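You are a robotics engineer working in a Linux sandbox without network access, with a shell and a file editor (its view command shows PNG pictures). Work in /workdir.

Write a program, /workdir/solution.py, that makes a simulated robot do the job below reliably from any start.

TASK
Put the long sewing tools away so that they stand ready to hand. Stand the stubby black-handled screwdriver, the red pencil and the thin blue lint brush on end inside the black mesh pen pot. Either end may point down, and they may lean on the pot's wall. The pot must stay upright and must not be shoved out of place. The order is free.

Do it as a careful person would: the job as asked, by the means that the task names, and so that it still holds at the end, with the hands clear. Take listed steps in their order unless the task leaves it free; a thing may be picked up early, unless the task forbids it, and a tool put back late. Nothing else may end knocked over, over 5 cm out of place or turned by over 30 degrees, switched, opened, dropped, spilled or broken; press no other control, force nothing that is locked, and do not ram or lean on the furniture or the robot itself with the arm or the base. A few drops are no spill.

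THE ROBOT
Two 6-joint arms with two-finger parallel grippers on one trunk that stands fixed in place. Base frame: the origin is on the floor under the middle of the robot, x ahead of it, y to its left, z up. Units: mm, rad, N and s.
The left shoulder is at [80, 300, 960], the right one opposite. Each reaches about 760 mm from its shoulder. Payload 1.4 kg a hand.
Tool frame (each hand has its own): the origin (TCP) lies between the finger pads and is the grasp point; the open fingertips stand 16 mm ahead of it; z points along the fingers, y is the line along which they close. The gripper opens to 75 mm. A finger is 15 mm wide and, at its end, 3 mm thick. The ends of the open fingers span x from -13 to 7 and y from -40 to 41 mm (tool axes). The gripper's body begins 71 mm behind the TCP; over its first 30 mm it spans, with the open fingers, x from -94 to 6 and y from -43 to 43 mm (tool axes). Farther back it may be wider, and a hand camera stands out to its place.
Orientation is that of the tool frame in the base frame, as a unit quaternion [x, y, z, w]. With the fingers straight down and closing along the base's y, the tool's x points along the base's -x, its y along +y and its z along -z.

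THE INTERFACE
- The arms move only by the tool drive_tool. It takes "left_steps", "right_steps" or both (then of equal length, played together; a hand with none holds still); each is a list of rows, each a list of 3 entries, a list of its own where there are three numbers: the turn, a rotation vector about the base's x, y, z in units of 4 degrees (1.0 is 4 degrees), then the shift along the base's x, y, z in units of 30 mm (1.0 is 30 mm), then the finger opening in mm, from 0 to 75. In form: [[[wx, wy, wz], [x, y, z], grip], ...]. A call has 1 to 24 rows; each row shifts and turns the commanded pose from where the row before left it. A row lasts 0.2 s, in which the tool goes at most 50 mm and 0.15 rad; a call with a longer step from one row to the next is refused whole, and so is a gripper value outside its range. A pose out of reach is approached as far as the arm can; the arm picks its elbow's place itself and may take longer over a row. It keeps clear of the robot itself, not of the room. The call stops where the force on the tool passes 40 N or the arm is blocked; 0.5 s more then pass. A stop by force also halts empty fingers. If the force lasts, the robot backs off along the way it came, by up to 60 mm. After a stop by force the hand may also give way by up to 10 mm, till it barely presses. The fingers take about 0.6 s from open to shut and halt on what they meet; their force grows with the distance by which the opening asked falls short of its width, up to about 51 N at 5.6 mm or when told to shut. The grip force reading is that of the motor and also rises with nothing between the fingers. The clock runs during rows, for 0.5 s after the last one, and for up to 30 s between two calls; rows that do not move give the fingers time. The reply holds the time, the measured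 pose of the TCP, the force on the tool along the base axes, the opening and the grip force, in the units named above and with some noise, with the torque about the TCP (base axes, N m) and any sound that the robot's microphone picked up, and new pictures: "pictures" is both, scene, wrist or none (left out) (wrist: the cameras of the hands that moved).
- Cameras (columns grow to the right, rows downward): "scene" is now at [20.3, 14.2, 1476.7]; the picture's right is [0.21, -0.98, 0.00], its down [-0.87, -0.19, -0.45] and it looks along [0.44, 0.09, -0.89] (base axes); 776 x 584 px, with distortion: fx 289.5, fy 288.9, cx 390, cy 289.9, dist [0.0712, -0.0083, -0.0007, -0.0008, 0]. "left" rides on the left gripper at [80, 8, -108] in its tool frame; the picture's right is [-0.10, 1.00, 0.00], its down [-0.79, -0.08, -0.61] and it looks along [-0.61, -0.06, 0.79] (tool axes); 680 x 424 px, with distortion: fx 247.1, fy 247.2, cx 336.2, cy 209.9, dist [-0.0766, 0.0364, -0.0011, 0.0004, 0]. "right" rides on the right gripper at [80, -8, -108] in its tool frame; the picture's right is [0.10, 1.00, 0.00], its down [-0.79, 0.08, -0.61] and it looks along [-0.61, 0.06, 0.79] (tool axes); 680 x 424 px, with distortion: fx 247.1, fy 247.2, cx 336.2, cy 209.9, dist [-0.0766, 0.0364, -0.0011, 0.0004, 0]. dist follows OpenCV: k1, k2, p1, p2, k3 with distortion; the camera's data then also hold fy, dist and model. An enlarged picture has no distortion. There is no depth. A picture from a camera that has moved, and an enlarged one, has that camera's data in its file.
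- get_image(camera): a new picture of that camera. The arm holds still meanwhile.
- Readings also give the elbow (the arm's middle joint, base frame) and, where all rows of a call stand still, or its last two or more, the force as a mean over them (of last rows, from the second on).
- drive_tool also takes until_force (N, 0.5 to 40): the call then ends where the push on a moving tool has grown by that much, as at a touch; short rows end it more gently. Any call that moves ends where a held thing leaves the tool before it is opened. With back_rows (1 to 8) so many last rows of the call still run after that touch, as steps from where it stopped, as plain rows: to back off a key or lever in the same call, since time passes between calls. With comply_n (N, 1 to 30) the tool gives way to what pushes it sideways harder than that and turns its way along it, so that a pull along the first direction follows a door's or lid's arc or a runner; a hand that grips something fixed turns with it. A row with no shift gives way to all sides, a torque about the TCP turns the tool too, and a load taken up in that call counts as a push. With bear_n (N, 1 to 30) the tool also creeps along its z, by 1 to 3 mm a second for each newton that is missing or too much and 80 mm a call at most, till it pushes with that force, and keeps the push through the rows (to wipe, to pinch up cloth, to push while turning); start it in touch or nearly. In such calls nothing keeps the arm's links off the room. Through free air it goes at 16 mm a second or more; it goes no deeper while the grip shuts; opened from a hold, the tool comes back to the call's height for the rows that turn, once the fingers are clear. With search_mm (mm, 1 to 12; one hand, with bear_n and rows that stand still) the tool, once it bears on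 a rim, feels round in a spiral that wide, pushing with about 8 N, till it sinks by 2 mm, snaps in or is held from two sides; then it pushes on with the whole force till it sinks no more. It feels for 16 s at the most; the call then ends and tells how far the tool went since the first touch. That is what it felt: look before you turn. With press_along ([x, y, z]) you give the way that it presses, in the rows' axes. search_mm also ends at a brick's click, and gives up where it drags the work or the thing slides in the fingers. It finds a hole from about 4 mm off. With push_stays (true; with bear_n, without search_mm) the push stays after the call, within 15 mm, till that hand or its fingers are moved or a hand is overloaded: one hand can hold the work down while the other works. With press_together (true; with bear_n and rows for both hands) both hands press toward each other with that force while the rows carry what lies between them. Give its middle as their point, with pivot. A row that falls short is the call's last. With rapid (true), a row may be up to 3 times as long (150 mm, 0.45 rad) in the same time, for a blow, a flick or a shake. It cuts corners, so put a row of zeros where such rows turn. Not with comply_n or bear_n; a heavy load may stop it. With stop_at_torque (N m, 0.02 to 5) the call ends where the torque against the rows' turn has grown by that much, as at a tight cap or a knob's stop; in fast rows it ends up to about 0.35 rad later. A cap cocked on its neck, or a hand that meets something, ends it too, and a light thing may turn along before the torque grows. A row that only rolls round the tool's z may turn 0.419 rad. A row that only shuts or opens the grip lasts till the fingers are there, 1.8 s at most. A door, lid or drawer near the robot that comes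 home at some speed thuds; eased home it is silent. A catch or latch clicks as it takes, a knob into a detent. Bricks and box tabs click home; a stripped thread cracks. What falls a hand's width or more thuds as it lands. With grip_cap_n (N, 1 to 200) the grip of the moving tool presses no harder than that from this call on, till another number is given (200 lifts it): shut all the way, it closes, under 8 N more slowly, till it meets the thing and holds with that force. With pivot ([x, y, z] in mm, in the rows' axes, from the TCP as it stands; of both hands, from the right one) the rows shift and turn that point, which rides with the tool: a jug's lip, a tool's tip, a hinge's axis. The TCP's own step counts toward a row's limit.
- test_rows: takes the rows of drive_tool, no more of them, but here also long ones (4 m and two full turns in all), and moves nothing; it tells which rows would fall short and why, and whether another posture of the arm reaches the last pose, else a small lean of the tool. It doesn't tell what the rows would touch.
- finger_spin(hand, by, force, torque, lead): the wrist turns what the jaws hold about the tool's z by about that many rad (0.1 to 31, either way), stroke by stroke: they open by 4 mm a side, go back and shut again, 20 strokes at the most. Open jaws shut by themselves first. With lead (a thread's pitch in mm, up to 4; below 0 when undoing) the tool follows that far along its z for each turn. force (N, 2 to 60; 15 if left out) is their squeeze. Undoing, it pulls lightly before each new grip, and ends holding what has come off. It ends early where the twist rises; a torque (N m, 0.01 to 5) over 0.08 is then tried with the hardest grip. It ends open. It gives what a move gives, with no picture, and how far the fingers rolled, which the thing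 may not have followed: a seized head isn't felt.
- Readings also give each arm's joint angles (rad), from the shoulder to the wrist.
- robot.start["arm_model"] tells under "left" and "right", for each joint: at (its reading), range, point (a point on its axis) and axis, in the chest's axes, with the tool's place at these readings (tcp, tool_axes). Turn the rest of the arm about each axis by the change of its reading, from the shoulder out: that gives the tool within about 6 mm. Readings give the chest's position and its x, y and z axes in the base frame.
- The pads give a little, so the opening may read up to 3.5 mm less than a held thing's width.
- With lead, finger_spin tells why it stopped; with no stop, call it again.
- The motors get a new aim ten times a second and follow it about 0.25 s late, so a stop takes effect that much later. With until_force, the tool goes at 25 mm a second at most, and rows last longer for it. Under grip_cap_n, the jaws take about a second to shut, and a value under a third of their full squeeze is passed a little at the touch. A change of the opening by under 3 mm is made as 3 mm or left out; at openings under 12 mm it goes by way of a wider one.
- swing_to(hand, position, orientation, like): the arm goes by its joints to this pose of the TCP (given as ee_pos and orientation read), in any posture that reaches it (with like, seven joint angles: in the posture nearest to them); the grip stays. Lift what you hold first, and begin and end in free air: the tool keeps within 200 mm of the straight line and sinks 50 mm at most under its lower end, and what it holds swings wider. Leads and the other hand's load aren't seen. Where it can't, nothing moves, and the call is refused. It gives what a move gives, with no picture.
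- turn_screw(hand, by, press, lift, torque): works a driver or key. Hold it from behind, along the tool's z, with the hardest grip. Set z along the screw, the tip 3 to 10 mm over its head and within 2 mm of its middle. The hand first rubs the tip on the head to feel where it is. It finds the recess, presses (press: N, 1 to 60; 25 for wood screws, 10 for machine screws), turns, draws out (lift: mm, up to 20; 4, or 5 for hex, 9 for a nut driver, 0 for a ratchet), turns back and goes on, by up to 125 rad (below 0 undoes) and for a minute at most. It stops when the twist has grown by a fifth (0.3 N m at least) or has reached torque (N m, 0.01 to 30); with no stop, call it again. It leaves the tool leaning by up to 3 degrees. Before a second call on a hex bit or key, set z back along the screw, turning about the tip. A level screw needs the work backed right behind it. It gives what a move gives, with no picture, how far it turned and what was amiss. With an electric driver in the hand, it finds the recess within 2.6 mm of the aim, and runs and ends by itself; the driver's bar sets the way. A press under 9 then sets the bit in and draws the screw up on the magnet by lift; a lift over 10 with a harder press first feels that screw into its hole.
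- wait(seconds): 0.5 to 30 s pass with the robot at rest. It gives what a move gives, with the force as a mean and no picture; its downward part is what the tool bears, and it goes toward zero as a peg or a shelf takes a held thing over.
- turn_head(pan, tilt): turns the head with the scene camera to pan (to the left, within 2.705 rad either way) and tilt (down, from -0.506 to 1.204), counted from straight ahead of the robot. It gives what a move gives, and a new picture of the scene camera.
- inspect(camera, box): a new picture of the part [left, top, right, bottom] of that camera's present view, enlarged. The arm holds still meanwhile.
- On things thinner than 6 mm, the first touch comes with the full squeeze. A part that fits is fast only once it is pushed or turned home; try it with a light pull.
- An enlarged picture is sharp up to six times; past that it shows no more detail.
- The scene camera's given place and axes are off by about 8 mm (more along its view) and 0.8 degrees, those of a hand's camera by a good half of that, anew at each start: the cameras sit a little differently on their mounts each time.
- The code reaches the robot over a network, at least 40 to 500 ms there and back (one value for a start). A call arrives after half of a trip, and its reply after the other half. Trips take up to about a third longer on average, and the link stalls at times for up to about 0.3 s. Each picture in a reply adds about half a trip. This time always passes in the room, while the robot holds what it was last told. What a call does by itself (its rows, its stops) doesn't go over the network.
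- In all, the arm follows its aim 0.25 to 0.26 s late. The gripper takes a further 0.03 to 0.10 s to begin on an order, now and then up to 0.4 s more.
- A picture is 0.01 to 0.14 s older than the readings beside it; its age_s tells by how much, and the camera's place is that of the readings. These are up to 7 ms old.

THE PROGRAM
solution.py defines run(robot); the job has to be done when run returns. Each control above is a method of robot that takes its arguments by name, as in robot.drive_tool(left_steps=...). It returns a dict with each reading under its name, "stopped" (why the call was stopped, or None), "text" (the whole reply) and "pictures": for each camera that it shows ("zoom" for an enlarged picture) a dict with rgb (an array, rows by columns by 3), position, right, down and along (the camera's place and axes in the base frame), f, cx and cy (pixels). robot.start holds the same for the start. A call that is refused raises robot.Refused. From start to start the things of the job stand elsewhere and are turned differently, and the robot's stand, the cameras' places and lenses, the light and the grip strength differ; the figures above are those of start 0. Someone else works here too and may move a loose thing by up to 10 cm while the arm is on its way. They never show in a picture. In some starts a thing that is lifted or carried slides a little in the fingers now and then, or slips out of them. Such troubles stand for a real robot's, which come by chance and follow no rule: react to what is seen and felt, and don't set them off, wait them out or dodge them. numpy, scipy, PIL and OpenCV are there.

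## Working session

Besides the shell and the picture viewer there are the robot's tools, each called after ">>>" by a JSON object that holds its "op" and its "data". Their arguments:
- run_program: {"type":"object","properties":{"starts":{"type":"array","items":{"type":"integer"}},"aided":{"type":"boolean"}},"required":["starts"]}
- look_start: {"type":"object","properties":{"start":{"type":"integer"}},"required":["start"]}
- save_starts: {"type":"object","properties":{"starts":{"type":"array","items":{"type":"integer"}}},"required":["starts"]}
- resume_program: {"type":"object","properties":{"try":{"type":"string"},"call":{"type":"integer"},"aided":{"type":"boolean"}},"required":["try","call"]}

Start 0 reads:
t: 0.0
left_ee_pos: [396.6, 300.2, 885.2]
left_orientation: [0.004, 1.0, 0.004, -0.001]
left_ft_force: [0.5, -0.8, -0.3]
left_torque: [0.01, -0.02, -0.04]
left_width: 75.0
left_grasp_force: 0.0
left_joint angles: [0.003, 0.466, 0.0, 1.627, 1.049, 1.578, -0.005]
left_elbow: [198.8, 299.1, 1196.0]
right_ee_pos: [398.5, -300.0, 884.8]
right_orientation: [-0.004, 1.0, -0.004, 0.003]
right_ft_force: [-0.2, 0.0, -0.2]
right_torque: [0.01, -0.02, 0.01]
right_width: 75.0
right_grasp_force: 0.1
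right_joint angles: [0.003, 0.466, 0.0, 1.628, 1.04, 1.578, -0.005]
right_elbow: [199.2, -298.8, 1195.8]
chest position: [-0.1, -0.0, 959.9]
chest axes: [[1.0, 0.0, 0.0], [0.0, 1.0, 0.0], [0.0, 0.0, 1.0]]
head pan, tilt: [0.211, 1.101]
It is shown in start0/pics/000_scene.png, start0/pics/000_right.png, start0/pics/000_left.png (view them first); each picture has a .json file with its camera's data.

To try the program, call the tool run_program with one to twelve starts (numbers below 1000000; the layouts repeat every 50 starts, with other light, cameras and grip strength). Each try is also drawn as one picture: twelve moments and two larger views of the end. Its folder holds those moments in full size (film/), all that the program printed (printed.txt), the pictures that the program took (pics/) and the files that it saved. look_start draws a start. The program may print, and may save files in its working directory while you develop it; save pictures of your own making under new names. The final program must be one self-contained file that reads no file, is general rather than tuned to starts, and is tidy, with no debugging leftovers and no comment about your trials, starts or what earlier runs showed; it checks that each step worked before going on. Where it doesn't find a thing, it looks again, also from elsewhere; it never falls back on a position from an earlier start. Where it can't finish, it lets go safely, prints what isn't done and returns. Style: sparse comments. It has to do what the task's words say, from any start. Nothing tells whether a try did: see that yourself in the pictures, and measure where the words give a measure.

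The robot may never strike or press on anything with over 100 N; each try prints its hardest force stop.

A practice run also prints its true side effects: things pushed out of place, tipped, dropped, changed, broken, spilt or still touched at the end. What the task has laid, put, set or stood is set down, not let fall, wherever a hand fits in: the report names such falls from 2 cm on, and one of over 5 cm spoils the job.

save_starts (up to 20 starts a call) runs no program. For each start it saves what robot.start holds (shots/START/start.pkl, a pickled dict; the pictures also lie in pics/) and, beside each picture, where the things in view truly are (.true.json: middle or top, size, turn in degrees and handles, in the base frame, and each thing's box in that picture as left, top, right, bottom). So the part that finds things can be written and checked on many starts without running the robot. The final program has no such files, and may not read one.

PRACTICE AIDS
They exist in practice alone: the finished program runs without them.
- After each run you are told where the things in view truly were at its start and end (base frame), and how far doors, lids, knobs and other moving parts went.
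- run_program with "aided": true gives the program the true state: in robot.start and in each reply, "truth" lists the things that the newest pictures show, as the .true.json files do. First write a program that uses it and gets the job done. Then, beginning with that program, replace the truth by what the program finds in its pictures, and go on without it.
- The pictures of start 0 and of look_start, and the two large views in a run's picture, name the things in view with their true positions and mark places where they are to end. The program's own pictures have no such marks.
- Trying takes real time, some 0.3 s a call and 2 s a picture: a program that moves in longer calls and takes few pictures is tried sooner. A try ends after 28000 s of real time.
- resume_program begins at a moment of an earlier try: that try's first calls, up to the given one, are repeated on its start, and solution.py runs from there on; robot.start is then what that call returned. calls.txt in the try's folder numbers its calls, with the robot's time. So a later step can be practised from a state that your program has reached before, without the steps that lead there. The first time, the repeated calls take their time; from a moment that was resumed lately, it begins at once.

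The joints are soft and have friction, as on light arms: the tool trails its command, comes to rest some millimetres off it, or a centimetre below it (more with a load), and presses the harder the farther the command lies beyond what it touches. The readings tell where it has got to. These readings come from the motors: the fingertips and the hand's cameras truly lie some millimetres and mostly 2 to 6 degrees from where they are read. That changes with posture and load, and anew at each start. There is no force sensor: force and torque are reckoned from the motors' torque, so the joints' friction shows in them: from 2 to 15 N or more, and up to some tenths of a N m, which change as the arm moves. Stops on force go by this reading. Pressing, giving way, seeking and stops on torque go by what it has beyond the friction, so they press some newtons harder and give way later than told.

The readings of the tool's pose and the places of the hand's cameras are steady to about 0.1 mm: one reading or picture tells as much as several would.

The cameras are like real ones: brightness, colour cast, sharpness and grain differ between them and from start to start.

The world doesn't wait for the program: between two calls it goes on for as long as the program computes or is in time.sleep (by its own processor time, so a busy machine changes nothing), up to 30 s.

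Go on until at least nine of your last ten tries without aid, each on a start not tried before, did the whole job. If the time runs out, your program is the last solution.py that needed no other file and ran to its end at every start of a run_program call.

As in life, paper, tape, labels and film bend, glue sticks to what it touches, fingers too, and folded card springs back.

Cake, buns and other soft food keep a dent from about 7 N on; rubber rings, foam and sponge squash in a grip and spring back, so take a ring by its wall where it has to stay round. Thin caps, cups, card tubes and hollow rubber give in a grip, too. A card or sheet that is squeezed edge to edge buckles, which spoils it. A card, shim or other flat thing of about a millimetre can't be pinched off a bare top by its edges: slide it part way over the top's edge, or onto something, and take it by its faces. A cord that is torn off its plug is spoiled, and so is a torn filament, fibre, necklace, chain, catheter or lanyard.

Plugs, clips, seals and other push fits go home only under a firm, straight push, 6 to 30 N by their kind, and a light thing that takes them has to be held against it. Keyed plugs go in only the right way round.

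```bash
cd /workdir && ls -laR . | head -50 && cat start0/pics/*.json && nproc && free -g && python3 -V && python3 -c "import cv2, scipy, numpy; print(cv2.__version__, scipy.__version__, numpy.__version__)"; pip list 2>/dev/null
```

```text
.:
total 16
drwxr-xr-x  4 agent agent 4096 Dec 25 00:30 .
drwxr-xr-x 22 root  root  4096 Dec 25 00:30 ..
drwxr-xr-x  2 agent agent 4096 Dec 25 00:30 pics
drwxr-xr-x  3 agent agent 4096 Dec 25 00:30 start0

./pics:
total 8
drwxr-xr-x 2 agent agent 4096 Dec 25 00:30 .
drwxr-xr-x 4 agent agent 4096 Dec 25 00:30 ..

./start0:
total 12
drwxr-xr-x 3 agent agent 4096 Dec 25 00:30 .
drwxr-xr-x 4 agent agent 4096 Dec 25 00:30 ..
drwxr-xr-x 2 agent agent 4096 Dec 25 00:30 pics

./start0/pics:
total 1472
drwxr-xr-x 2 agent agent   4096 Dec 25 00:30 .
drwxr-xr-x 3 agent agent   4096 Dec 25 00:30 ..
-rw-r--r-- 1 agent agent    274 Jan  1  1970 000_left.json
-rw-r--r-- 1 agent agent 408306 Jan  1  1970 000_left.png
-rw-r--r-- 1 agent agent    275 Jan  1  1970 000_right.json
-rw-r--r-- 1 agent agent 422962 Jan  1  1970 000_right.png
-rw-r--r-- 1 agent agent    272 Jan  1  1970 000_scene.json
-rw-r--r-- 1 agent agent 649049 Jan  1  1970 000_scene.png
{"position": [316.7, 307.3, 991.4], "right": [0.1065, 0.9943, 0.007], "down": [0.7874, -0.0887, 0.6101], "along": [0.6072, -0.0595, -0.7924], "f": 247.1, "cx": 336.2, "cy": 209.9, "fy": 247.2, "dist": [-0.0766, 0.0364, -0.0011, 0.0004, 0], "model": "radial", "age_s": 0.078}{"position": [317.1, -307.9, 993.1], "right": [-0.1057, 0.9944, -0.0075], "down": [0.782, 0.0878, 0.6171], "along": [0.6143, 0.0593, -0.7869], "f": 247.1, "cx": 336.2, "cy": 209.9, "fy": 247.2, "dist": [-0.0766, 0.0364, -0.0011, 0.0004, 0], "model": "radial", "age_s": 0.068}{"position": [20.3, 14.2, 1476.7], "right": [0.2094, -0.9778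, 0.0], "down": [-0.872, -0.1867, -0.4524], "along": [0.4424, 0.0947, -0.8918], "f": 289.5, "cx": 390.0, "cy": 289.9, "fy": 288.9, "dist": [0.0712, -0.0083, -0.0007, -0.0008, 0], "model": "radial", "age_s": 0.07}2
               total        used        free      shared  buff/cache   available
Mem:               3           0           3           0           0           3
Swap:              0           0           0
Python 3.13.15
4.12.0 1.16.1 2.3.5
```

View /workdir/start0/pics/000_scene.png

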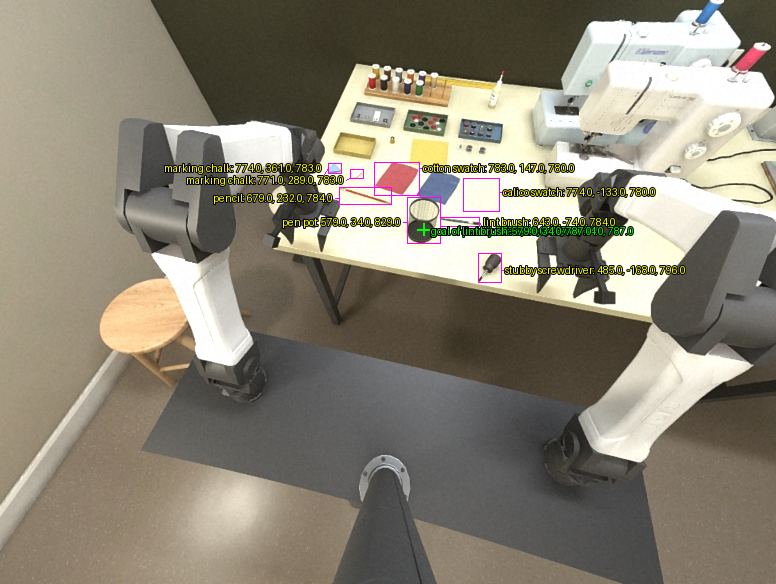

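View /workdir/start0/pics/000_left.png

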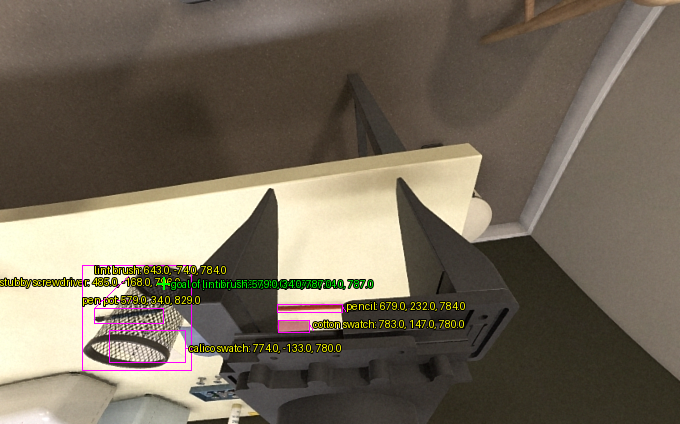

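View /workdir/start0/pics/000_right.png

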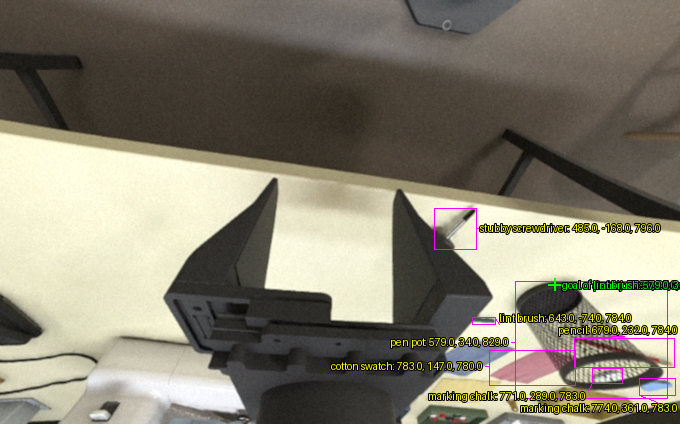

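>>> {"op": "save_starts", "data": {"starts": [0,1,2,3,4,5,6,7,8,9,10,11,12,13,14,15,16,17,18,19]}}

```text
shots/0: start.pkl, pics/000_scene.true.json, pics/000_right.true.json, pics/000_left.true.json
shots/1: start.pkl, pics/000_scene.true.json, pics/000_right.true.json, pics/000_left.true.json
shots/2: start.pkl, pics/000_scene.true.json, pics/000_right.true.json, pics/000_left.true.json
shots/3: start.pkl, pics/000_scene.true.json, pics/000_right.true.json, pics/000_left.true.json
shots/4: start.pkl, pics/000_scene.true.json, pics/000_right.true.json, pics/000_left.true.json
shots/5: start.pkl, pics/000_scene.true.json, pics/000_right.true.json, pics/000_left.true.json
shots/6: start.pkl, pics/000_scene.true.json, pics/000_right.true.json, pics/000_left.true.json
shots/7: start.pkl, pics/000_scene.true.json, pics/000_right.true.json, pics/000_left.true.json
shots/8: start.pkl, pics/000_scene.true.json, pics/000_right.true.json, pics/000_left.true.json
shots/9: start.pkl, pics/000_scene.true.json, pics/000_right.true.json, pics/000_left.true.json
shots/10: start.pkl, pics/000_scene.true.json, pics/000_right.true.json, pics/000_left.true.json
shots/11: start.pkl, pics/000_scene.true.json, pics/000_right.true.json, pics/000_left.true.json
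shots/12: start.pkl, pics/000_scene.true.json, pics/000_right.true.json, pics/000_left.true.json
shots/13: start.pkl, pics/000_scene.true.json, pics/000_right.true.json, pics/000_left.true.json
shots/14: start.pkl, pics/000_scene.true.json, pics/000_right.true.json, pics/000_left.true.json
shots/15: start.pkl, pics/000_scene.true.json, pics/000_right.true.json, pics/000_left.true.json
shots/16: start.pkl, pics/000_scene.true.json, pics/000_right.true.json, pics/000_left.true.json
shots/17: start.pkl, pics/000_scene.true.json, pics/000_right.true.json, pics/000_left.true.json
shots/18: start.pkl, pics/000_scene.true.json, pics/000_right.true.json, pics/000_left.true.json
shots/19: start.pkl, pics/000_scene.true.json, pics/000_right.true.json, pics/000_left.true.json
```

```bash
cd /workdir && ls -R shots/0 && cat shots/0/pics/000_scene.true.json && python3 -c "
import pickle
s=pickle.load(open('shots/0/start.pkl','rb'))
for k,v in s.items():
    if k=='pictures':
        for c,p in v.items(): print(c,{kk:(vv.shape if hasattr(vv,'shape') else vv) for kk,vv in p.items()})
    else: print(k,repr(v))
"
```

```text
shots/0:
pics
start.pkl

shots/0/pics:
000_left.json
000_left.png
000_left.true.json
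000_right.json
000_right.png
000_right.true.json
000_scene.json
000_scene.png
000_scene.true.json
{"time_s": 0.0, "things": [{"name": "stubby screwdriver", "centre": [485.0, -168.0, 796.0], "size": [95.0, 36.0, 33.0], "yaw": 155.0, "tilt": 0, "foot_top_z": [780.0, 813.0], "handles": [[509.0, -179.0, 796.0]], "box": [478, 253, 501, 282]}, {"name": "pen pot", "centre": [579.0, 34.0, 829.0], "size": [80.0, 80.0, 98.0], "yaw": -174.0, "tilt": 0, "foot_top_z": [780.0, 878.0], "box": [407, 197, 440, 243]}, {"name": "pencil", "centre": [679.0, 232.0, 784.0], "size": [172.0, 8.0, 8.0], "yaw": -98.0, "tilt": 0, "foot_top_z": [780.0, 788.0], "box": [339, 187, 391, 204]}, {"name": "lint brush", "centre": [643.0, -74.0, 784.0], "size": [118.0, 10.0, 8.0], "yaw": -87.0, "tilt": 0, "foot_top_z": [780.0, 788.0], "box": [440, 217, 479, 226]}, {"name": "marking chalk", "centre": [771.0, 289.0, 783.0], "size": [42.0, 38.0, 7.0], "yaw": -20.0, "tilt": 0, "foot_top_z": [780.0, 787.0], "box": [350, 169, 363, 178]}, {"name": "marking chalk", "centre": [774.0, 361.0, 783.0], "size": [42.0, 38.0, 7.0], "yaw": -70.0, "tilt": 0, "foot_top_z": [780.0, 787.0], "box": [328, 163, 341, 173]}, {"name": "calico swatch", "centre": [774.0, -133.0, 780.0], "corners": [[840.0, -182.0, 780.0], [835.0, -84.0, 781.0], [707.0, -81.0, 781.0], [711.0, -180.0, 780.0]], "top_z": 782.0, "own_corners": [[707.0, -81.0, 781.0], [711.0, -180.0, 780.0], [840.0, -182.0, 780.0], [835.0, -84.0, 781.0]], "lies_open": 1.0, "box": [463, 178, 499, 211]}, {"name": "cotton swatch", "centre": [783.0, 147.0, 780.0], "corners": [[854.0, 181.0, 780.0], [729.0, 212.0, 780.0], [711.0, 115.0, 782.0], [836.0, 84.0, 780.0]], "top_z": 782.0, "own_corners": [[729.0, 212.0, 780.0], [711.0, 115.0, 782.0], [836.0, 84.0, 780.0], [854.0, 181.0,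 780.0]], "lies_open": 1.0, "box": [374, 162, 419, 195]}]}stopped None
text 't: 0.0\nleft_ee_pos: [396.6, 300.2, 885.2]\nleft_orientation: [0.004, 1.0, 0.004, -0.001]\nleft_ft_force: [0.5, -0.8, -0.3]\nleft_torque: [0.01, -0.02, -0.04]\nleft_width: 75.0\nleft_grasp_force: 0.0\nleft_joint angles: [0.003, 0.466, 0.0, 1.627, 1.049, 1.578, -0.005]\nleft_elbow: [198.8, 299.1, 1196.0]\nright_ee_pos: [398.5, -300.0, 884.8]\nright_orientation: [-0.004, 1.0, -0.004, 0.003]\nright_ft_force: [-0.2, 0.0, -0.2]\nright_torque: [0.01, -0.02, 0.01]\nright_width: 75.0\nright_grasp_force: 0.1\nright_joint angles: [0.003, 0.466, 0.0, 1.628, 1.04, 1.578, -0.005]\nright_elbow: [199.2, -298.8, 1195.8]\nchest position: [-0.1, -0.0, 959.9]\nchest axes: [[1.0, 0.0, 0.0], [0.0, 1.0, 0.0], [0.0, 0.0, 1.0]]\nhead pan, tilt: [0.211, 1.101]'
t 0.0
left_ee_pos [396.6, 300.2, 885.2]
left_orientation [0.004, 1.0, 0.004, -0.001]
left_ft_force [0.5, -0.8, -0.3]
left_torque [0.01, -0.02, -0.04]
left_width 75.0
left_grasp_force 0.0
left_joint angles [0.003, 0.466, 0.0, 1.627, 1.049, 1.578, -0.005]
left_elbow [198.8, 299.1, 1196.0]
right_ee_pos [398.5, -300.0, 884.8]
right_orientation [-0.004, 1.0, -0.004, 0.003]
right_ft_force [-0.2, 0.0, -0.2]
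right_torque [0.01, -0.02, 0.01]
right_width 75.0
right_grasp_force 0.1
right_joint angles [0.003, 0.466, 0.0, 1.628, 1.04, 1.578, -0.005]
right_elbow [199.2, -298.8, 1195.8]
chest position [-0.1, -0.0, 959.9]
chest axes [[1.0, 0.0, 0.0], [0.0, 1.0, 0.0], [0.0, 0.0, 1.0]]
head pan, tilt [0.211, 1.101]
scene {'position': (3,), 'right': (3,), 'down': (3,), 'along': (3,), 'f': 289.5, 'cx': 390.0, 'cy': 289.9, 'fy': 288.9, 'dist': (5,), 'model': 'radial', 'age_s': 0.07, 'rgb': (584, 776, 3)}
right {'position': (3,), 'right': (3,), 'down': (3,), 'along': (3,), 'f': 247.1, 'cx': 336.2, 'cy': 209.9, 'fy': 247.2, 'dist': (5,), 'model': 'radial', 'age_s': 0.068, 'rgb': (424, 680, 3)}
left {'position': (3,), 'right': (3,), 'down': (3,), 'along': (3,), 'f': 247.1, 'cx': 336.2, 'cy': 209.9, 'fy': 247.2, 'dist': (5,), 'model': 'radial', 'age_s': 0.078, 'rgb': (424, 680, 3)}
arm_model {'left': {'at': [0.00367, 0.46653, 0.0, 1.62734, 1.04947, 1.57743, -0.00506], 'range': [[-2.58309, 3.01942], [-1.53589, 2.05949], [0.0, 0.0], [0.03491, 3.05433], [-1.53589, 1.53589], [0.03491, 3.10669], [-2.05949, 2.05949]], 'point': [[60.0, 300.0, -40.9], [80.0, 299.9, 0.0], [80.0, 299.9, 0.0], [198.8, 299.5, 235.8], [441.0, 298.6, 165.3], [480.3, 298.4, 91.3], [440.8, 298.8, 56.0]], 'axis': [[0.0, 0.0, -1.0], [0.0037, 1.0, 0.0], [0.0, 0.0, 0.0], [0.0037, 1.0, 0.0], [0.0037, 1.0, 0.0], [1.0, -0.0037, -0.0018], [0.0018, -0.0067, 1.0]], 'slides': [False, False, False, False, False, False, False], 'tcp': [396.5, 300.1, -74.9], 'tool_axes': [[-1.0, 0.0087, 0.0018], [0.0087, 0.9999, 0.0066], [-0.0018, 0.0067, -1.0]]}, 'right': {'at': [0.00401, 0.466, 0.0, 1.62804, 1.04039, 1.5783, -0.00489], 'range': [[-2.58309, 3.01942], [-1.53589, 2.05949], [0.0, 0.0], [0.03491, 3.05433], [-1.53589, 1.53589], [0.03491, 3.10669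], [-2.05949, 2.05949]], 'point': [[60.0, -300.0, -40.9], [80.0, -299.9, 0.0], [80.0, -299.9, 0.0], [198.6, -299.4, 235.8], [440.8, -298.4, 165.4], [480.9, -298.3, 91.7], [441.6, -298.7, 56.1]], 'axis': [[0.0, 0.0, 1.0], [-0.0041, 1.0, 0.0], [0.0, 0.0, 0.0], [-0.0041, 1.0, 0.0], [-0.0041, 1.0, 0.0], [-1.0, -0.0041, -0.0071], [0.0072, -0.0074, -0.9999]], 'slides': [False, False, False, False, False, False, False], 'tcp': [398.6, -300.1, -75.2], 'tool_axes': [[-0.9999, -0.0089, -0.0071], [-0.0089, 0.9999, -0.0075], [0.0072, -0.0074, -0.9999]]}}
```

>>> {"op": "save_starts", "data": {"starts": [20,21,22,23,24,25,26,27,28,29]}}

```text
shots/20: start.pkl, pics/000_scene.true.json, pics/000_right.true.json, pics/000_left.true.json
shots/21: start.pkl, pics/000_scene.true.json, pics/000_right.true.json, pics/000_left.true.json
shots/22: start.pkl, pics/000_scene.true.json, pics/000_right.true.json, pics/000_left.true.json
shots/23: start.pkl, pics/000_scene.true.json, pics/000_right.true.json, pics/000_left.true.json
shots/24: start.pkl, pics/000_scene.true.json, pics/000_right.true.json, pics/000_left.true.json
shots/25: start.pkl, pics/000_scene.true.json, pics/000_right.true.json, pics/000_left.true.json
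shots/26: start.pkl, pics/000_scene.true.json, pics/000_right.true.json, pics/000_left.true.json
shots/27: start.pkl, pics/000_scene.true.json, pics/000_right.true.json, pics/000_left.true.json
shots/28: start.pkl, pics/000_scene.true.json, pics/000_right.true.json, pics/000_left.true.json
shots/29: start.pkl, pics/000_scene.true.json, pics/000_right.true.json, pics/000_left.true.json
```

```bash
cd /workdir && mkdir -p dev && cat > dev/ls.py <<'E'
import pickle,json
for i in range(30):
    s=pickle.load(open(f'shots/{i}/start.pkl','rb'))
    T=json.load(open(f'shots/{i}/pics/000_scene.true.json'))['things']
    print(i,s['head pan, tilt'],s['left_ee_pos'],s['right_ee_pos'],s['chest position'], s['pictures']['scene']['rgb'].shape, s['pictures']['scene']['f'])
    for t in T:
        if t['name'] in('stubby screwdriver','pen pot','pencil','lint brush'):
            print('    ',t['name'],t['centre'],t['size'],t['yaw'],t['foot_top_z'])
    print('      others',[ (t['name'],t['centre'][:2]) for t in T if t['name'] not in('stubby screwdriver','pen pot','pencil','lint brush')])
E
python3 dev/ls.py
```

```text
0 [0.211, 1.101] [396.6, 300.2, 885.2] [398.5, -300.0, 884.8] [-0.1, -0.0, 959.9] (584, 776, 3) 289.5
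     stubby screwdriver [485.0, -168.0, 796.0] [95.0, 36.0, 33.0] 155.0 [780.0, 813.0]
     pen pot [579.0, 34.0, 829.0] [80.0, 80.0, 98.0] -174.0 [780.0, 878.0]
     pencil [679.0, 232.0, 784.0] [172.0, 8.0, 8.0] -98.0 [780.0, 788.0]
     lint brush [643.0, -74.0, 784.0] [118.0, 10.0, 8.0] -87.0 [780.0, 788.0]
      others [('marking chalk', [771.0, 289.0]), ('marking chalk', [774.0, 361.0]), ('calico swatch', [774.0, -133.0]), ('cotton swatch', [783.0, 147.0])]
1 [0.209, 0.953] [398.2, 302.9, 885.4] [393.7, -299.5, 884.0] [-0.2, -0.1, 960.0] (584, 776, 3) 306.9
     stubby screwdriver [471.0, -261.0, 796.0] [95.0, 36.0, 33.0] -167.0 [780.0, 813.0]
     pen pot [487.0, 118.0, 829.0] [80.0, 80.0, 98.0] 53.0 [780.0, 878.0]
     pencil [584.0, 270.0, 784.0] [172.0, 8.0, 8.0] 62.0 [780.0, 788.0]
     lint brush [500.0, -125.0, 784.0] [118.0, 10.0, 8.0] -23.0 [780.0, 788.0]
      others [('marking chalk', [724.0, 311.0]), ('marking chalk', [721.0, 239.0]), ('calico swatch', [724.0, -183.0]), ('cotton swatch', [733.0, 97.0]), ('denim swatch', [723.0, -44.0])]
2 [-0.154, 1.049] [398.8, 302.9, 885.1] [396.9, -300.5, 884.4] [-0.1, -0.2, 960.1] (584, 776, 3) 361.7
     stubby screwdriver [497.0, -67.0, 796.0] [95.0, 36.0, 33.0] -67.0 [780.0, 813.0]
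     pen pot [639.0, 21.0, 829.0] [80.0, 80.0, 98.0] -15.0 [780.0, 878.0]
     pencil [640.0, 196.0, 784.0] [172.0, 8.0, 8.0] -100.0 [780.0, 788.0]
     lint brush [628.0, -268.0, 784.0] [118.0, 10.0, 8.0] -98.0 [780.0, 788.0]
      others [('marking chalk', [774.0, 311.0]), ('marking chalk', [771.0, 239.0]), ('calico swatch', [774.0, -183.0]), ('cotton swatch', [783.0, 97.0])]
3 [-0.206, 0.949] [398.0, 302.7, 885.2] [397.6, -300.1, 884.2] [0.0, 0.1, 960.3] (584, 776, 3) 305.7
     stubby screwdriver [430.0, 2.0, 796.0] [95.0, 36.0, 33.0] 39.0 [780.0, 813.0]
     pen pot [587.0, -31.0, 829.0] [80.0, 80.0, 98.0] -113.0 [780.0, 878.0]
     pencil [516.0, 232.0, 784.0] [172.0, 8.0, 8.0] 118.0 [780.0, 788.0]
     lint brush [592.0, -202.0, 784.0] [118.0, 10.0, 8.0] -177.0 [780.0, 788.0]
      others [('marking chalk', [721.0, 289.0]), ('marking chalk', [724.0, 361.0]), ('calico swatch', [724.0, -133.0]), ('cotton swatch', [733.0, 147.0])]
4 [0.386, 1.168] [399.5, 300.4, 885.4] [397.6, -300.0, 884.5] [-0.1, 0.0, 959.9] (584, 776, 3) 302.1
     stubby screwdriver [472.0, -187.0, 796.0] [95.0, 36.0, 33.0] -23.0 [780.0, 813.0]
     pen pot [509.0, -20.0, 829.0] [80.0, 80.0, 98.0] 97.0 [780.0, 878.0]
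     pencil [377.0, 217.0, 784.0] [172.0, 8.0, 8.0] 97.0 [780.0, 788.0]
     lint brush [441.0, -108.0, 784.0] [118.0, 10.0, 8.0] 11.0 [780.0, 788.0]
      others [('marking chalk', [671.0, 289.0]), ('marking chalk', [674.0, 361.0]), ('calico swatch', [674.0, -133.0]), ('cotton swatch', [683.0, 147.0]), ('empty parts tray', [790.0, 320.0]), ('front machine bobbin cover', [796.0, -402.0]), ('bobbin', [797.0, -400.0]), ('denim swatch', [673.0, 6.0]), ('front machine threader grip', [826.0, -378.0]), ('front machine take-up lever', [791.0, -419.0]), ('front machine needle bar', [830.0, -400.0])]
5 [0.04, 0.841] [394.0, 303.0, 890.2] [397.7, -299.6, 884.3] [0.1, -0.1, 960.1] (584, 776, 3) 330.0
     stubby screwdriver [489.0, -121.0, 796.0] [95.0, 36.0, 33.0] -44.0 [780.0, 813.0]
     pen pot [462.0, 56.0, 829.0] [80.0, 80.0, 98.0] -172.0 [780.0, 878.0]
     pencil [558.0, 299.0, 784.0] [172.0, 8.0, 8.0] 150.0 [780.0, 788.0]
     lint brush [619.0, -159.0, 784.0] [118.0, 10.0, 8.0] -114.0 [780.0, 788.0]
      others [('marking chalk', [724.0, 311.0]), ('marking chalk', [721.0, 239.0]), ('calico swatch', [724.0, -183.0]), ('cotton swatch', [733.0, 97.0]), ('denim swatch', [723.0, -44.0])]
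6 [0.058, 1.084] [397.5, 302.9, 885.0] [397.2, -303.1, 884.0] [0.1, -0.1, 959.8] (584, 776, 3) 382.1
     stubby screwdriver [428.0, -104.0, 796.0] [95.0, 36.0, 33.0] 159.0 [780.0, 813.0]
     pen pot [474.0, 10.0, 829.0] [80.0, 80.0, 98.0] 67.0 [780.0, 878.0]
     pencil [570.0, 207.0, 784.0] [172.0, 8.0, 8.0] -8.0 [780.0, 788.0]
     lint brush [606.0, -69.0, 784.0] [118.0, 10.0, 8.0] 99.0 [780.0, 788.0]
      others [('marking chalk', [724.0, 311.0]), ('marking chalk', [721.0, 239.0]), ('calico swatch', [724.0, -183.0]), ('cotton swatch', [733.0, 97.0]), ('denim swatch', [723.0, -44.0])]
7 [-0.01, 0.873] [398.2, 299.6, 885.7] [397.6, -300.0, 884.2] [-0.0, -0.0, 960.0] (584, 776, 3) 378.8
     stubby screwdriver [505.0, -228.0, 796.0] [95.0, 36.0, 33.0] 34.0 [780.0, 813.0]
     pen pot [462.0, -2.0, 829.0] [80.0, 80.0, 98.0] -152.0 [780.0, 878.0]
     pencil [485.0, 261.0, 784.0] [172.0, 8.0, 8.0] -90.0 [780.0, 788.0]
     lint brush [600.0, -188.0, 784.0] [118.0, 10.0, 8.0] -117.0 [780.0, 788.0]
      others [('marking chalk', [724.0, 311.0]), ('marking chalk', [721.0, 239.0]), ('calico swatch', [724.0, -183.0]), ('cotton swatch', [733.0, 97.0]), ('denim swatch', [723.0, -44.0])]
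8 [-0.112, 0.906] [396.8, 297.5, 885.5] [398.3, -298.8, 884.5] [-0.0, 0.0, 959.7] (584, 776, 3) 280.5
     stubby screwdriver [486.0, -179.0, 796.0] [95.0, 36.0, 33.0] -68.0 [780.0, 813.0]
     pen pot [634.0, -71.0, 829.0] [80.0, 80.0, 98.0] 51.0 [780.0, 878.0]
     pencil [551.0, 113.0, 784.0] [172.0, 8.0, 8.0] 2.0 [780.0, 788.0]
     lint brush [578.0, -303.0, 784.0] [118.0, 10.0, 8.0] -174.0 [780.0, 788.0]
      others [('marking chalk', [774.0, 261.0]), ('calico swatch', [774.0, -233.0]), ('marking chalk', [771.0, 189.0]), ('denim swatch', [773.0, -94.0])]
9 [-0.002, 0.909] [398.1, 298.4, 884.9] [396.4, -299.5, 884.3] [-0.1, 0.0, 960.1] (584, 776, 3) 289.6
     stubby screwdriver [461.0, -279.0, 796.0] [95.0, 36.0, 33.0] 18.0 [780.0, 813.0]
     pen pot [497.0, -35.0, 829.0] [80.0, 80.0, 98.0] 7.0 [780.0, 878.0]
     pencil [630.0, 289.0, 784.0] [172.0, 8.0, 8.0] -123.0 [780.0, 788.0]
     lint brush [529.0, -137.0, 784.0] [118.0, 10.0, 8.0] -12.0 [780.0, 788.0]
      others [('marking chalk', [724.0, 311.0]), ('marking chalk', [721.0, 239.0]), ('calico swatch', [724.0, -183.0]), ('cotton swatch', [733.0, 97.0]), ('denim swatch', [723.0, -44.0])]
10 [0.044, 0.883] [397.1, 299.4, 885.4] [398.8, -303.0, 884.1] [-0.1, -0.0, 959.9] (584, 776, 3) 291.4
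     stubby screwdriver [427.0, -267.0, 796.0] [95.0, 36.0, 33.0] -78.0 [780.0, 813.0]
     pen pot [496.0, 78.0, 829.0] [80.0, 80.0, 98.0] -37.0 [780.0, 878.0]
     pencil [534.0, 206.0, 784.0] [172.0, 8.0, 8.0] -29.0 [780.0, 788.0]
     lint brush [566.0, -286.0, 784.0] [118.0, 10.0, 8.0] -152.0 [780.0, 788.0]
      others [('marking chalk', [724.0, 311.0]), ('marking chalk', [721.0, 239.0]), ('calico swatch', [724.0, -183.0]), ('cotton swatch', [733.0, 97.0]), ('denim swatch', [723.0, -44.0])]
11 [0.099, 1.002] [393.8, 298.3, 887.2] [397.0, -299.0, 884.6] [-0.0, 0.1, 960.0] (584, 776, 3) 363.7
     stubby screwdriver [603.0, -177.0, 796.0] [95.0, 36.0, 33.0] 47.0 [780.0, 813.0]
     pen pot [620.0, -67.0, 829.0] [80.0, 80.0, 98.0] -106.0 [780.0, 878.0]
     pencil [503.0, 39.0, 784.0] [172.0, 8.0, 8.0] 21.0 [780.0, 788.0]
     lint brush [512.0, -203.0, 784.0] [118.0, 10.0, 8.0] 87.0 [780.0, 788.0]
      others [('marking chalk', [774.0, 261.0]), ('calico swatch', [774.0, -233.0]), ('marking chalk', [771.0, 189.0]), ('denim swatch', [773.0, -94.0])]
12 [0.19, 1.018] [398.0, 303.0, 884.8] [397.0, -303.3, 884.1] [0.1, -0.0, 960.1] (584, 776, 3) 342.7
     stubby screwdriver [480.0, -65.0, 796.0] [95.0, 36.0, 33.0] 92.0 [780.0, 813.0]
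     pen pot [584.0, 13.0, 829.0] [80.0, 80.0, 98.0] -87.0 [780.0, 878.0]
     pencil [541.0, 280.0, 784.0] [172.0, 8.0, 8.0] 15.0 [780.0, 788.0]
     lint brush [635.0, -230.0, 784.0] [118.0, 10.0, 8.0] 111.0 [780.0, 788.0]
      others [('marking chalk', [774.0, 311.0]), ('marking chalk', [771.0, 239.0]), ('calico swatch', [774.0, -183.0])]
13 [0.019, 0.833] [399.5, 300.7, 886.0] [398.0, -298.4, 884.8] [-0.2, -0.0, 960.3] (584, 776, 3) 352.2
     stubby screwdriver [403.0, -227.0, 796.0] [95.0, 36.0, 33.0] 74.0 [780.0, 813.0]
     pen pot [505.0, -79.0, 829.0] [80.0, 80.0, 98.0] -101.0 [780.0, 878.0]
     pencil [534.0, 197.0, 784.0] [172.0, 8.0, 8.0] -85.0 [780.0, 788.0]
     lint brush [509.0, -311.0, 784.0] [118.0, 10.0, 8.0] -75.0 [780.0, 788.0]
      others [('marking chalk', [674.0, 261.0]), ('calico swatch', [674.0, -233.0]), ('marking chalk', [671.0, 189.0]), ('denim swatch', [673.0, -94.0]), ('cotton swatch', [683.0, 47.0]), ('empty parts tray', [790.0, 220.0]), ('front machine bobbin cover', [796.0, -502.0]), ('bobbin', [797.0, -500.0])]
14 [-0.351, 1.082] [398.6, 300.1, 885.2] [285.0, -577.6, 887.8] [-0.1, -0.1, 960.1] (584, 776, 3) 337.4
     stubby screwdriver [488.0, -309.0, 796.0] [95.0, 36.0, 33.0] 153.0 [780.0, 813.0]
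     pen pot [488.0, -48.0, 829.0] [80.0, 80.0, 98.0] -32.0 [780.0, 878.0]
     pencil [543.0, 178.0, 784.0] [172.0, 8.0, 8.0] 28.0 [780.0, 788.0]
     lint brush [603.0, -207.0, 784.0] [118.0, 10.0, 8.0] -30.0 [780.0, 788.0]
      others [('marking chalk', [774.0, 261.0]), ('marking chalk', [771.0, 189.0])]
15 [-0.199, 1.121] [397.7, 299.8, 885.9] [397.7, -301.9, 884.4] [0.1, 0.0, 960.0] (584, 776, 3) 293.8
     stubby screwdriver [514.0, -191.0, 796.0] [95.0, 36.0, 33.0] -82.0 [780.0, 813.0]
     pen pot [458.0, 15.0, 829.0] [80.0, 80.0, 98.0] -72.0 [780.0, 878.0]
     pencil [635.0, 152.0, 784.0] [172.0, 8.0, 8.0] 96.0 [780.0, 788.0]
     lint brush [582.0, -32.0, 784.0] [118.0, 10.0, 8.0] 34.0 [780.0, 788.0]
      others [('marking chalk', [724.0, 311.0]), ('marking chalk', [721.0, 239.0]), ('calico swatch', [724.0, -183.0]), ('cotton swatch', [733.0, 97.0]), ('denim swatch', [723.0, -44.0])]
16 [0.098, 1.025] [398.3, 299.5, 884.6] [397.2, -299.4, 884.2] [0.0, -0.1, 959.9] (584, 776, 3) 289.3
     stubby screwdriver [436.0, -175.0, 796.0] [95.0, 36.0, 33.0] 135.0 [780.0, 813.0]
     pen pot [536.0, 39.0, 829.0] [80.0, 80.0, 98.0] -164.0 [780.0, 878.0]
     pencil [387.0, 126.0, 784.0] [172.0, 8.0, 8.0] -50.0 [780.0, 788.0]
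     lint brush [564.0, -215.0, 784.0] [118.0, 10.0, 8.0] -100.0 [780.0, 788.0]
      others [('marking chalk', [674.0, 311.0]), ('marking chalk', [671.0, 239.0]), ('calico swatch', [674.0, -183.0]), ('cotton swatch', [683.0, 97.0]), ('denim swatch', [673.0, -44.0]), ('empty parts tray', [790.0, 270.0]), ('front machine bobbin cover', [796.0, -452.0]), ('front machine threader grip', [826.0, -428.0])]
17 [-0.063, 0.82] [397.9, 303.0, 885.1] [397.0, -299.7, 884.1] [-0.2, 0.1, 960.0] (584, 776, 3) 354.4
     stubby screwdriver [642.0, -203.0, 796.0] [95.0, 36.0, 33.0] -10.0 [780.0, 813.0]
     pen pot [583.0, 41.0, 829.0] [80.0, 80.0, 98.0] -169.0 [780.0, 878.0]
     pencil [613.0, 261.0, 784.0] [172.0, 8.0, 8.0] 171.0 [780.0, 788.0]
     lint brush [512.0, -107.0, 784.0] [118.0, 10.0, 8.0] 169.0 [780.0, 788.0]
      others [('marking chalk', [771.0, 289.0]), ('marking chalk', [774.0, 361.0]), ('calico swatch', [774.0, -133.0]), ('cotton swatch', [783.0, 147.0])]
18 [-0.208, 1.063] [397.7, 299.2, 884.3] [399.1, -301.1, 884.9] [-0.1, 0.1, 959.9] (584, 776, 3) 348.8
     stubby screwdriver [400.0, -232.0, 796.0] [95.0, 36.0, 33.0] 9.0 [780.0, 813.0]
     pen pot [437.0, 152.0, 829.0] [80.0, 80.0, 98.0] 55.0 [780.0, 878.0]
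     pencil [553.0, 273.0, 784.0] [172.0, 8.0, 8.0] -151.0 [780.0, 788.0]
     lint brush [517.0, -20.0, 784.0] [118.0, 10.0, 8.0] -97.0 [780.0, 788.0]
      others [('marking chalk', [671.0, 289.0]), ('marking chalk', [674.0, 361.0]), ('calico swatch', [674.0, -133.0]), ('cotton swatch', [683.0, 147.0]), ('empty parts tray', [790.0, 320.0]), ('bobbin', [797.0, -400.0]), ('denim swatch', [673.0, 6.0]), ('front machine threader grip', [826.0, -378.0]), ('front machine needle bar', [830.0, -400.0]), ('tweezers leg', [808.0, -486.0])]
19 [0.061, 1.04] [396.7, 301.0, 884.9] [396.9, -298.5, 884.7] [0.1, 0.1, 960.1] (584, 776, 3) 280.6
     stubby screwdriver [511.0, -203.0, 796.0] [95.0, 36.0, 33.0] 91.0 [780.0, 813.0]
     pen pot [526.0, 15.0, 829.0] [80.0, 80.0, 98.0] 71.0 [780.0, 878.0]
     pencil [558.0, 219.0, 784.0] [172.0, 8.0, 8.0] -179.0 [780.0, 788.0]
     lint brush [583.0, -262.0, 784.0] [118.0, 10.0, 8.0] -53.0 [780.0, 788.0]
      others [('marking chalk', [724.0, 311.0]), ('marking chalk', [721.0, 239.0]), ('calico swatch', [724.0, -183.0]), ('cotton swatch', [733.0, 97.0]), ('denim swatch', [723.0, -44.0])]
20 [0.15, 1.101] [397.5, 300.7, 885.7] [398.1, -299.4, 884.4] [-0.1, 0.2, 960.2] (584, 776, 3) 339.1
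     stubby screwdriver [454.0, -129.0, 796.0] [95.0, 36.0, 33.0] 98.0 [780.0, 813.0]
     pen pot [490.0, 110.0, 829.0] [80.0, 80.0, 98.0] 159.0 [780.0, 878.0]
     pencil [555.0, 269.0, 784.0] [172.0, 8.0, 8.0] -127.0 [780.0, 788.0]
     lint brush [600.0, -116.0, 784.0] [118.0, 10.0, 8.0] 123.0 [780.0, 788.0]
      others [('marking chalk', [724.0, 311.0]), ('marking chalk', [721.0, 239.0]), ('calico swatch', [724.0, -183.0]), ('cotton swatch', [733.0, 97.0]), ('denim swatch', [723.0, -44.0])]
21 [-0.086, 1.044] [397.7, 299.5, 885.4] [397.0, -299.7, 884.3] [0.1, -0.0, 959.9] (584, 776, 3) 319.3
     stubby screwdriver [431.0, -132.0, 796.0] [95.0, 36.0, 33.0] 49.0 [780.0, 813.0]
     pen pot [467.0, -16.0, 829.0] [80.0, 80.0, 98.0] -11.0 [780.0, 878.0]
     pencil [461.0, 200.0, 784.0] [172.0, 8.0, 8.0] -94.0 [780.0, 788.0]
     lint brush [500.0, -256.0, 784.0] [118.0, 10.0, 8.0] -144.0 [780.0, 788.0]
      others [('marking chalk', [674.0, 311.0]), ('marking chalk', [671.0, 239.0]), ('calico swatch', [674.0, -183.0]), ('cotton swatch', [683.0, 97.0]), ('denim swatch', [673.0, -44.0]), ('empty parts tray', [790.0, 270.0]), ('front machine threader grip', [826.0, -428.0])]
22 [0.072, 1.038] [397.2, 297.5, 885.0] [397.9, -302.6, 884.5] [-0.0, 0.0, 960.2] (584, 776, 3) 361.9
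     stubby screwdriver [428.0, -263.0, 796.0] [95.0, 36.0, 33.0] -41.0 [780.0, 813.0]
     pen pot [510.0, -15.0, 829.0] [80.0, 80.0, 98.0] -92.0 [780.0, 878.0]
     pencil [471.0, 272.0, 784.0] [172.0, 8.0, 8.0] 117.0 [780.0, 788.0]
     lint brush [589.0, -109.0, 784.0] [118.0, 10.0, 8.0] -81.0 [780.0, 788.0]
      others [('marking chalk', [724.0, 311.0]), ('marking chalk', [721.0, 239.0]), ('calico swatch', [724.0, -183.0]), ('cotton swatch', [733.0, 97.0]), ('denim swatch', [723.0, -44.0])]
23 [-0.033, 0.932] [398.4, 299.1, 886.3] [397.4, -301.1, 884.4] [-0.0, 0.1, 959.9] (584, 776, 3) 341.9
     stubby screwdriver [473.0, -128.0, 796.0] [95.0, 36.0, 33.0] 101.0 [780.0, 813.0]
     pen pot [589.0, -90.0, 829.0] [80.0, 80.0, 98.0] 122.0 [780.0, 878.0]
     pencil [576.0, 369.0, 784.0] [172.0, 8.0, 8.0] -48.0 [780.0, 788.0]
     lint brush [558.0, -232.0, 784.0] [118.0, 10.0, 8.0] 79.0 [780.0, 788.0]
      others [('marking chalk', [721.0, 289.0]), ('marking chalk', [724.0, 361.0]), ('cotton swatch', [733.0, 147.0]), ('calico swatch', [724.0, -133.0]), ('denim swatch', [723.0, 6.0])]
24 [-0.126, 0.949] [397.4, 303.6, 885.3] [399.1, -302.5, 885.0] [0.0, -0.1, 960.0] (584, 776, 3) 376.8
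     stubby screwdriver [388.0, -265.0, 796.0] [95.0, 36.0, 33.0] 54.0 [780.0, 813.0]
     pen pot [544.0, 67.0, 829.0] [80.0, 80.0, 98.0] -156.0 [780.0, 878.0]
     pencil [416.0, 73.0, 784.0] [172.0, 8.0, 8.0] -78.0 [780.0, 788.0]
     lint brush [513.0, -265.0, 784.0] [118.0, 10.0, 8.0] -116.0 [780.0, 788.0]
      others [('marking chalk', [674.0, 311.0]), ('marking chalk', [671.0, 239.0]), ('calico swatch', [674.0, -183.0]), ('cotton swatch', [683.0, 97.0]), ('denim swatch', [673.0, -44.0]), ('empty parts tray', [790.0, 270.0]), ('front machine threader grip', [826.0, -428.0])]
25 [0.168, 1.103] [397.3, 300.1, 885.4] [397.5, -302.5, 884.4] [0.0, 0.2, 960.0] (584, 776, 3) 341.7
     stubby screwdriver [449.0, -68.0, 796.0] [95.0, 36.0, 33.0] -46.0 [780.0, 813.0]
     pen pot [544.0, 53.0, 829.0] [80.0, 80.0, 98.0] -89.0 [780.0, 878.0]
     pencil [459.0, 208.0, 784.0] [172.0, 8.0, 8.0] 98.0 [780.0, 788.0]
     lint brush [461.0, -182.0, 784.0] [118.0, 10.0, 8.0] -177.0 [780.0, 788.0]
      others [('marking chalk', [671.0, 289.0]), ('marking chalk', [674.0, 361.0]), ('calico swatch', [674.0, -133.0]), ('cotton swatch', [683.0, 147.0]), ('empty parts tray', [790.0, 320.0]), ('front machine bobbin cover', [796.0, -402.0]), ('bobbin', [797.0, -400.0]), ('denim swatch', [673.0, 6.0]), ('front machine threader grip', [826.0, -378.0]), ('front machine take-up lever', [791.0, -419.0]), ('front machine needle bar', [830.0, -400.0]), ('tweezers leg', [808.0, -486.0])]
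26 [-0.079, 0.962] [397.5, 299.8, 885.3] [397.5, -299.4, 884.1] [-0.1, 0.1, 959.9] (584, 776, 3) 346.1
     stubby screwdriver [659.0, -91.0, 796.0] [95.0, 36.0, 33.0] 122.0 [780.0, 813.0]
     pen pot [499.0, 25.0, 829.0] [80.0, 80.0, 98.0] 61.0 [780.0, 878.0]
     pencil [626.0, 211.0, 784.0] [172.0, 8.0, 8.0] -115.0 [780.0, 788.0]
     lint brush [606.0, -213.0, 784.0] [118.0, 10.0, 8.0] -166.0 [780.0, 788.0]
      others [('marking chalk', [771.0, 289.0]), ('marking chalk', [774.0, 361.0]), ('calico swatch', [774.0, -133.0]), ('cotton swatch', [783.0, 147.0])]
27 [-0.244, 0.937] [397.2, 299.4, 885.0] [396.7, -302.6, 884.4] [0.0, -0.1, 960.1] (584, 776, 3) 387.6
     stubby screwdriver [583.0, -243.0, 796.0] [95.0, 36.0, 33.0] 169.0 [780.0, 813.0]
     pen pot [555.0, -11.0, 829.0] [80.0, 80.0, 98.0] 92.0 [780.0, 878.0]
     pencil [602.0, 130.0, 784.0] [172.0, 8.0, 8.0] -133.0 [780.0, 788.0]
     lint brush [665.0, -235.0, 784.0] [118.0, 10.0, 8.0] 100.0 [780.0, 788.0]
      others [('marking chalk', [774.0, 311.0]), ('marking chalk', [771.0, 239.0]), ('calico swatch', [774.0, -183.0]), ('cotton swatch', [783.0, 97.0])]
28 [-0.298, 1.131] [397.1, 299.3, 885.2] [397.9, -302.8, 884.5] [0.0, -0.3, 959.9] (584, 776, 3) 347.6
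     stubby screwdriver [425.0, -271.0, 796.0] [95.0, 36.0, 33.0] -141.0 [780.0, 813.0]
     pen pot [394.0, -50.0, 829.0] [80.0, 80.0, 98.0] 169.0 [780.0, 878.0]
     pencil [442.0, 164.0, 784.0] [172.0, 8.0, 8.0] 90.0 [780.0, 788.0]
     lint brush [572.0, -338.0, 784.0] [118.0, 10.0, 8.0] -123.0 [780.0, 788.0]
      others [('marking chalk', [674.0, 261.0]), ('calico swatch', [674.0, -233.0]), ('marking chalk', [671.0, 189.0]), ('denim swatch', [673.0, -94.0]), ('cotton swatch', [683.0, 47.0]), ('empty parts tray', [790.0, 220.0]), ('front machine bobbin cover', [796.0, -502.0])]
29 [-0.12, 0.789] [397.5, 300.8, 885.2] [398.1, -299.6, 884.1] [-0.0, 0.0, 959.9] (584, 776, 3) 352.5
     stubby screwdriver [455.0, -12.0, 796.0] [95.0, 36.0, 33.0] -3.0 [780.0, 813.0]
     pen pot [593.0, -5.0, 829.0] [80.0, 80.0, 98.0] -116.0 [780.0, 878.0]
     pencil [488.0, 283.0, 784.0] [172.0, 8.0, 8.0] 18.0 [780.0, 788.0]
     lint brush [560.0, -202.0, 784.0] [118.0, 10.0, 8.0] 79.0 [780.0, 788.0]
      others [('marking chalk', [724.0, 311.0]), ('marking chalk', [721.0, 239.0]), ('calico swatch', [724.0, -183.0]), ('cotton swatch', [733.0, 97.0]), ('denim swatch', [723.0, -44.0])]
```

```bash
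cd /workdir && cat > dev/mont.py <<'E'
import pickle,cv2,numpy as np
for k in range(2):
    ims=[]
    for i in range(k*12,k*12+12):
        s=pickle.load(open(f'shots/{i}/start.pkl','rb'))
        im=s['pictures']['scene']['rgb'][:330,130:660].copy()
        cv2.putText(im,str(i),(5,20),0,0.7,(255,0,0),2)
        ims.append(im)
    M=np.vstack([np.hstack(ims[r*3:r*3+3]) for r in range(4)])
    cv2.imwrite(f'dev/m{k}.png',M[...,::-1])
E
python3 dev/mont.py
```

```text
(no output)
```

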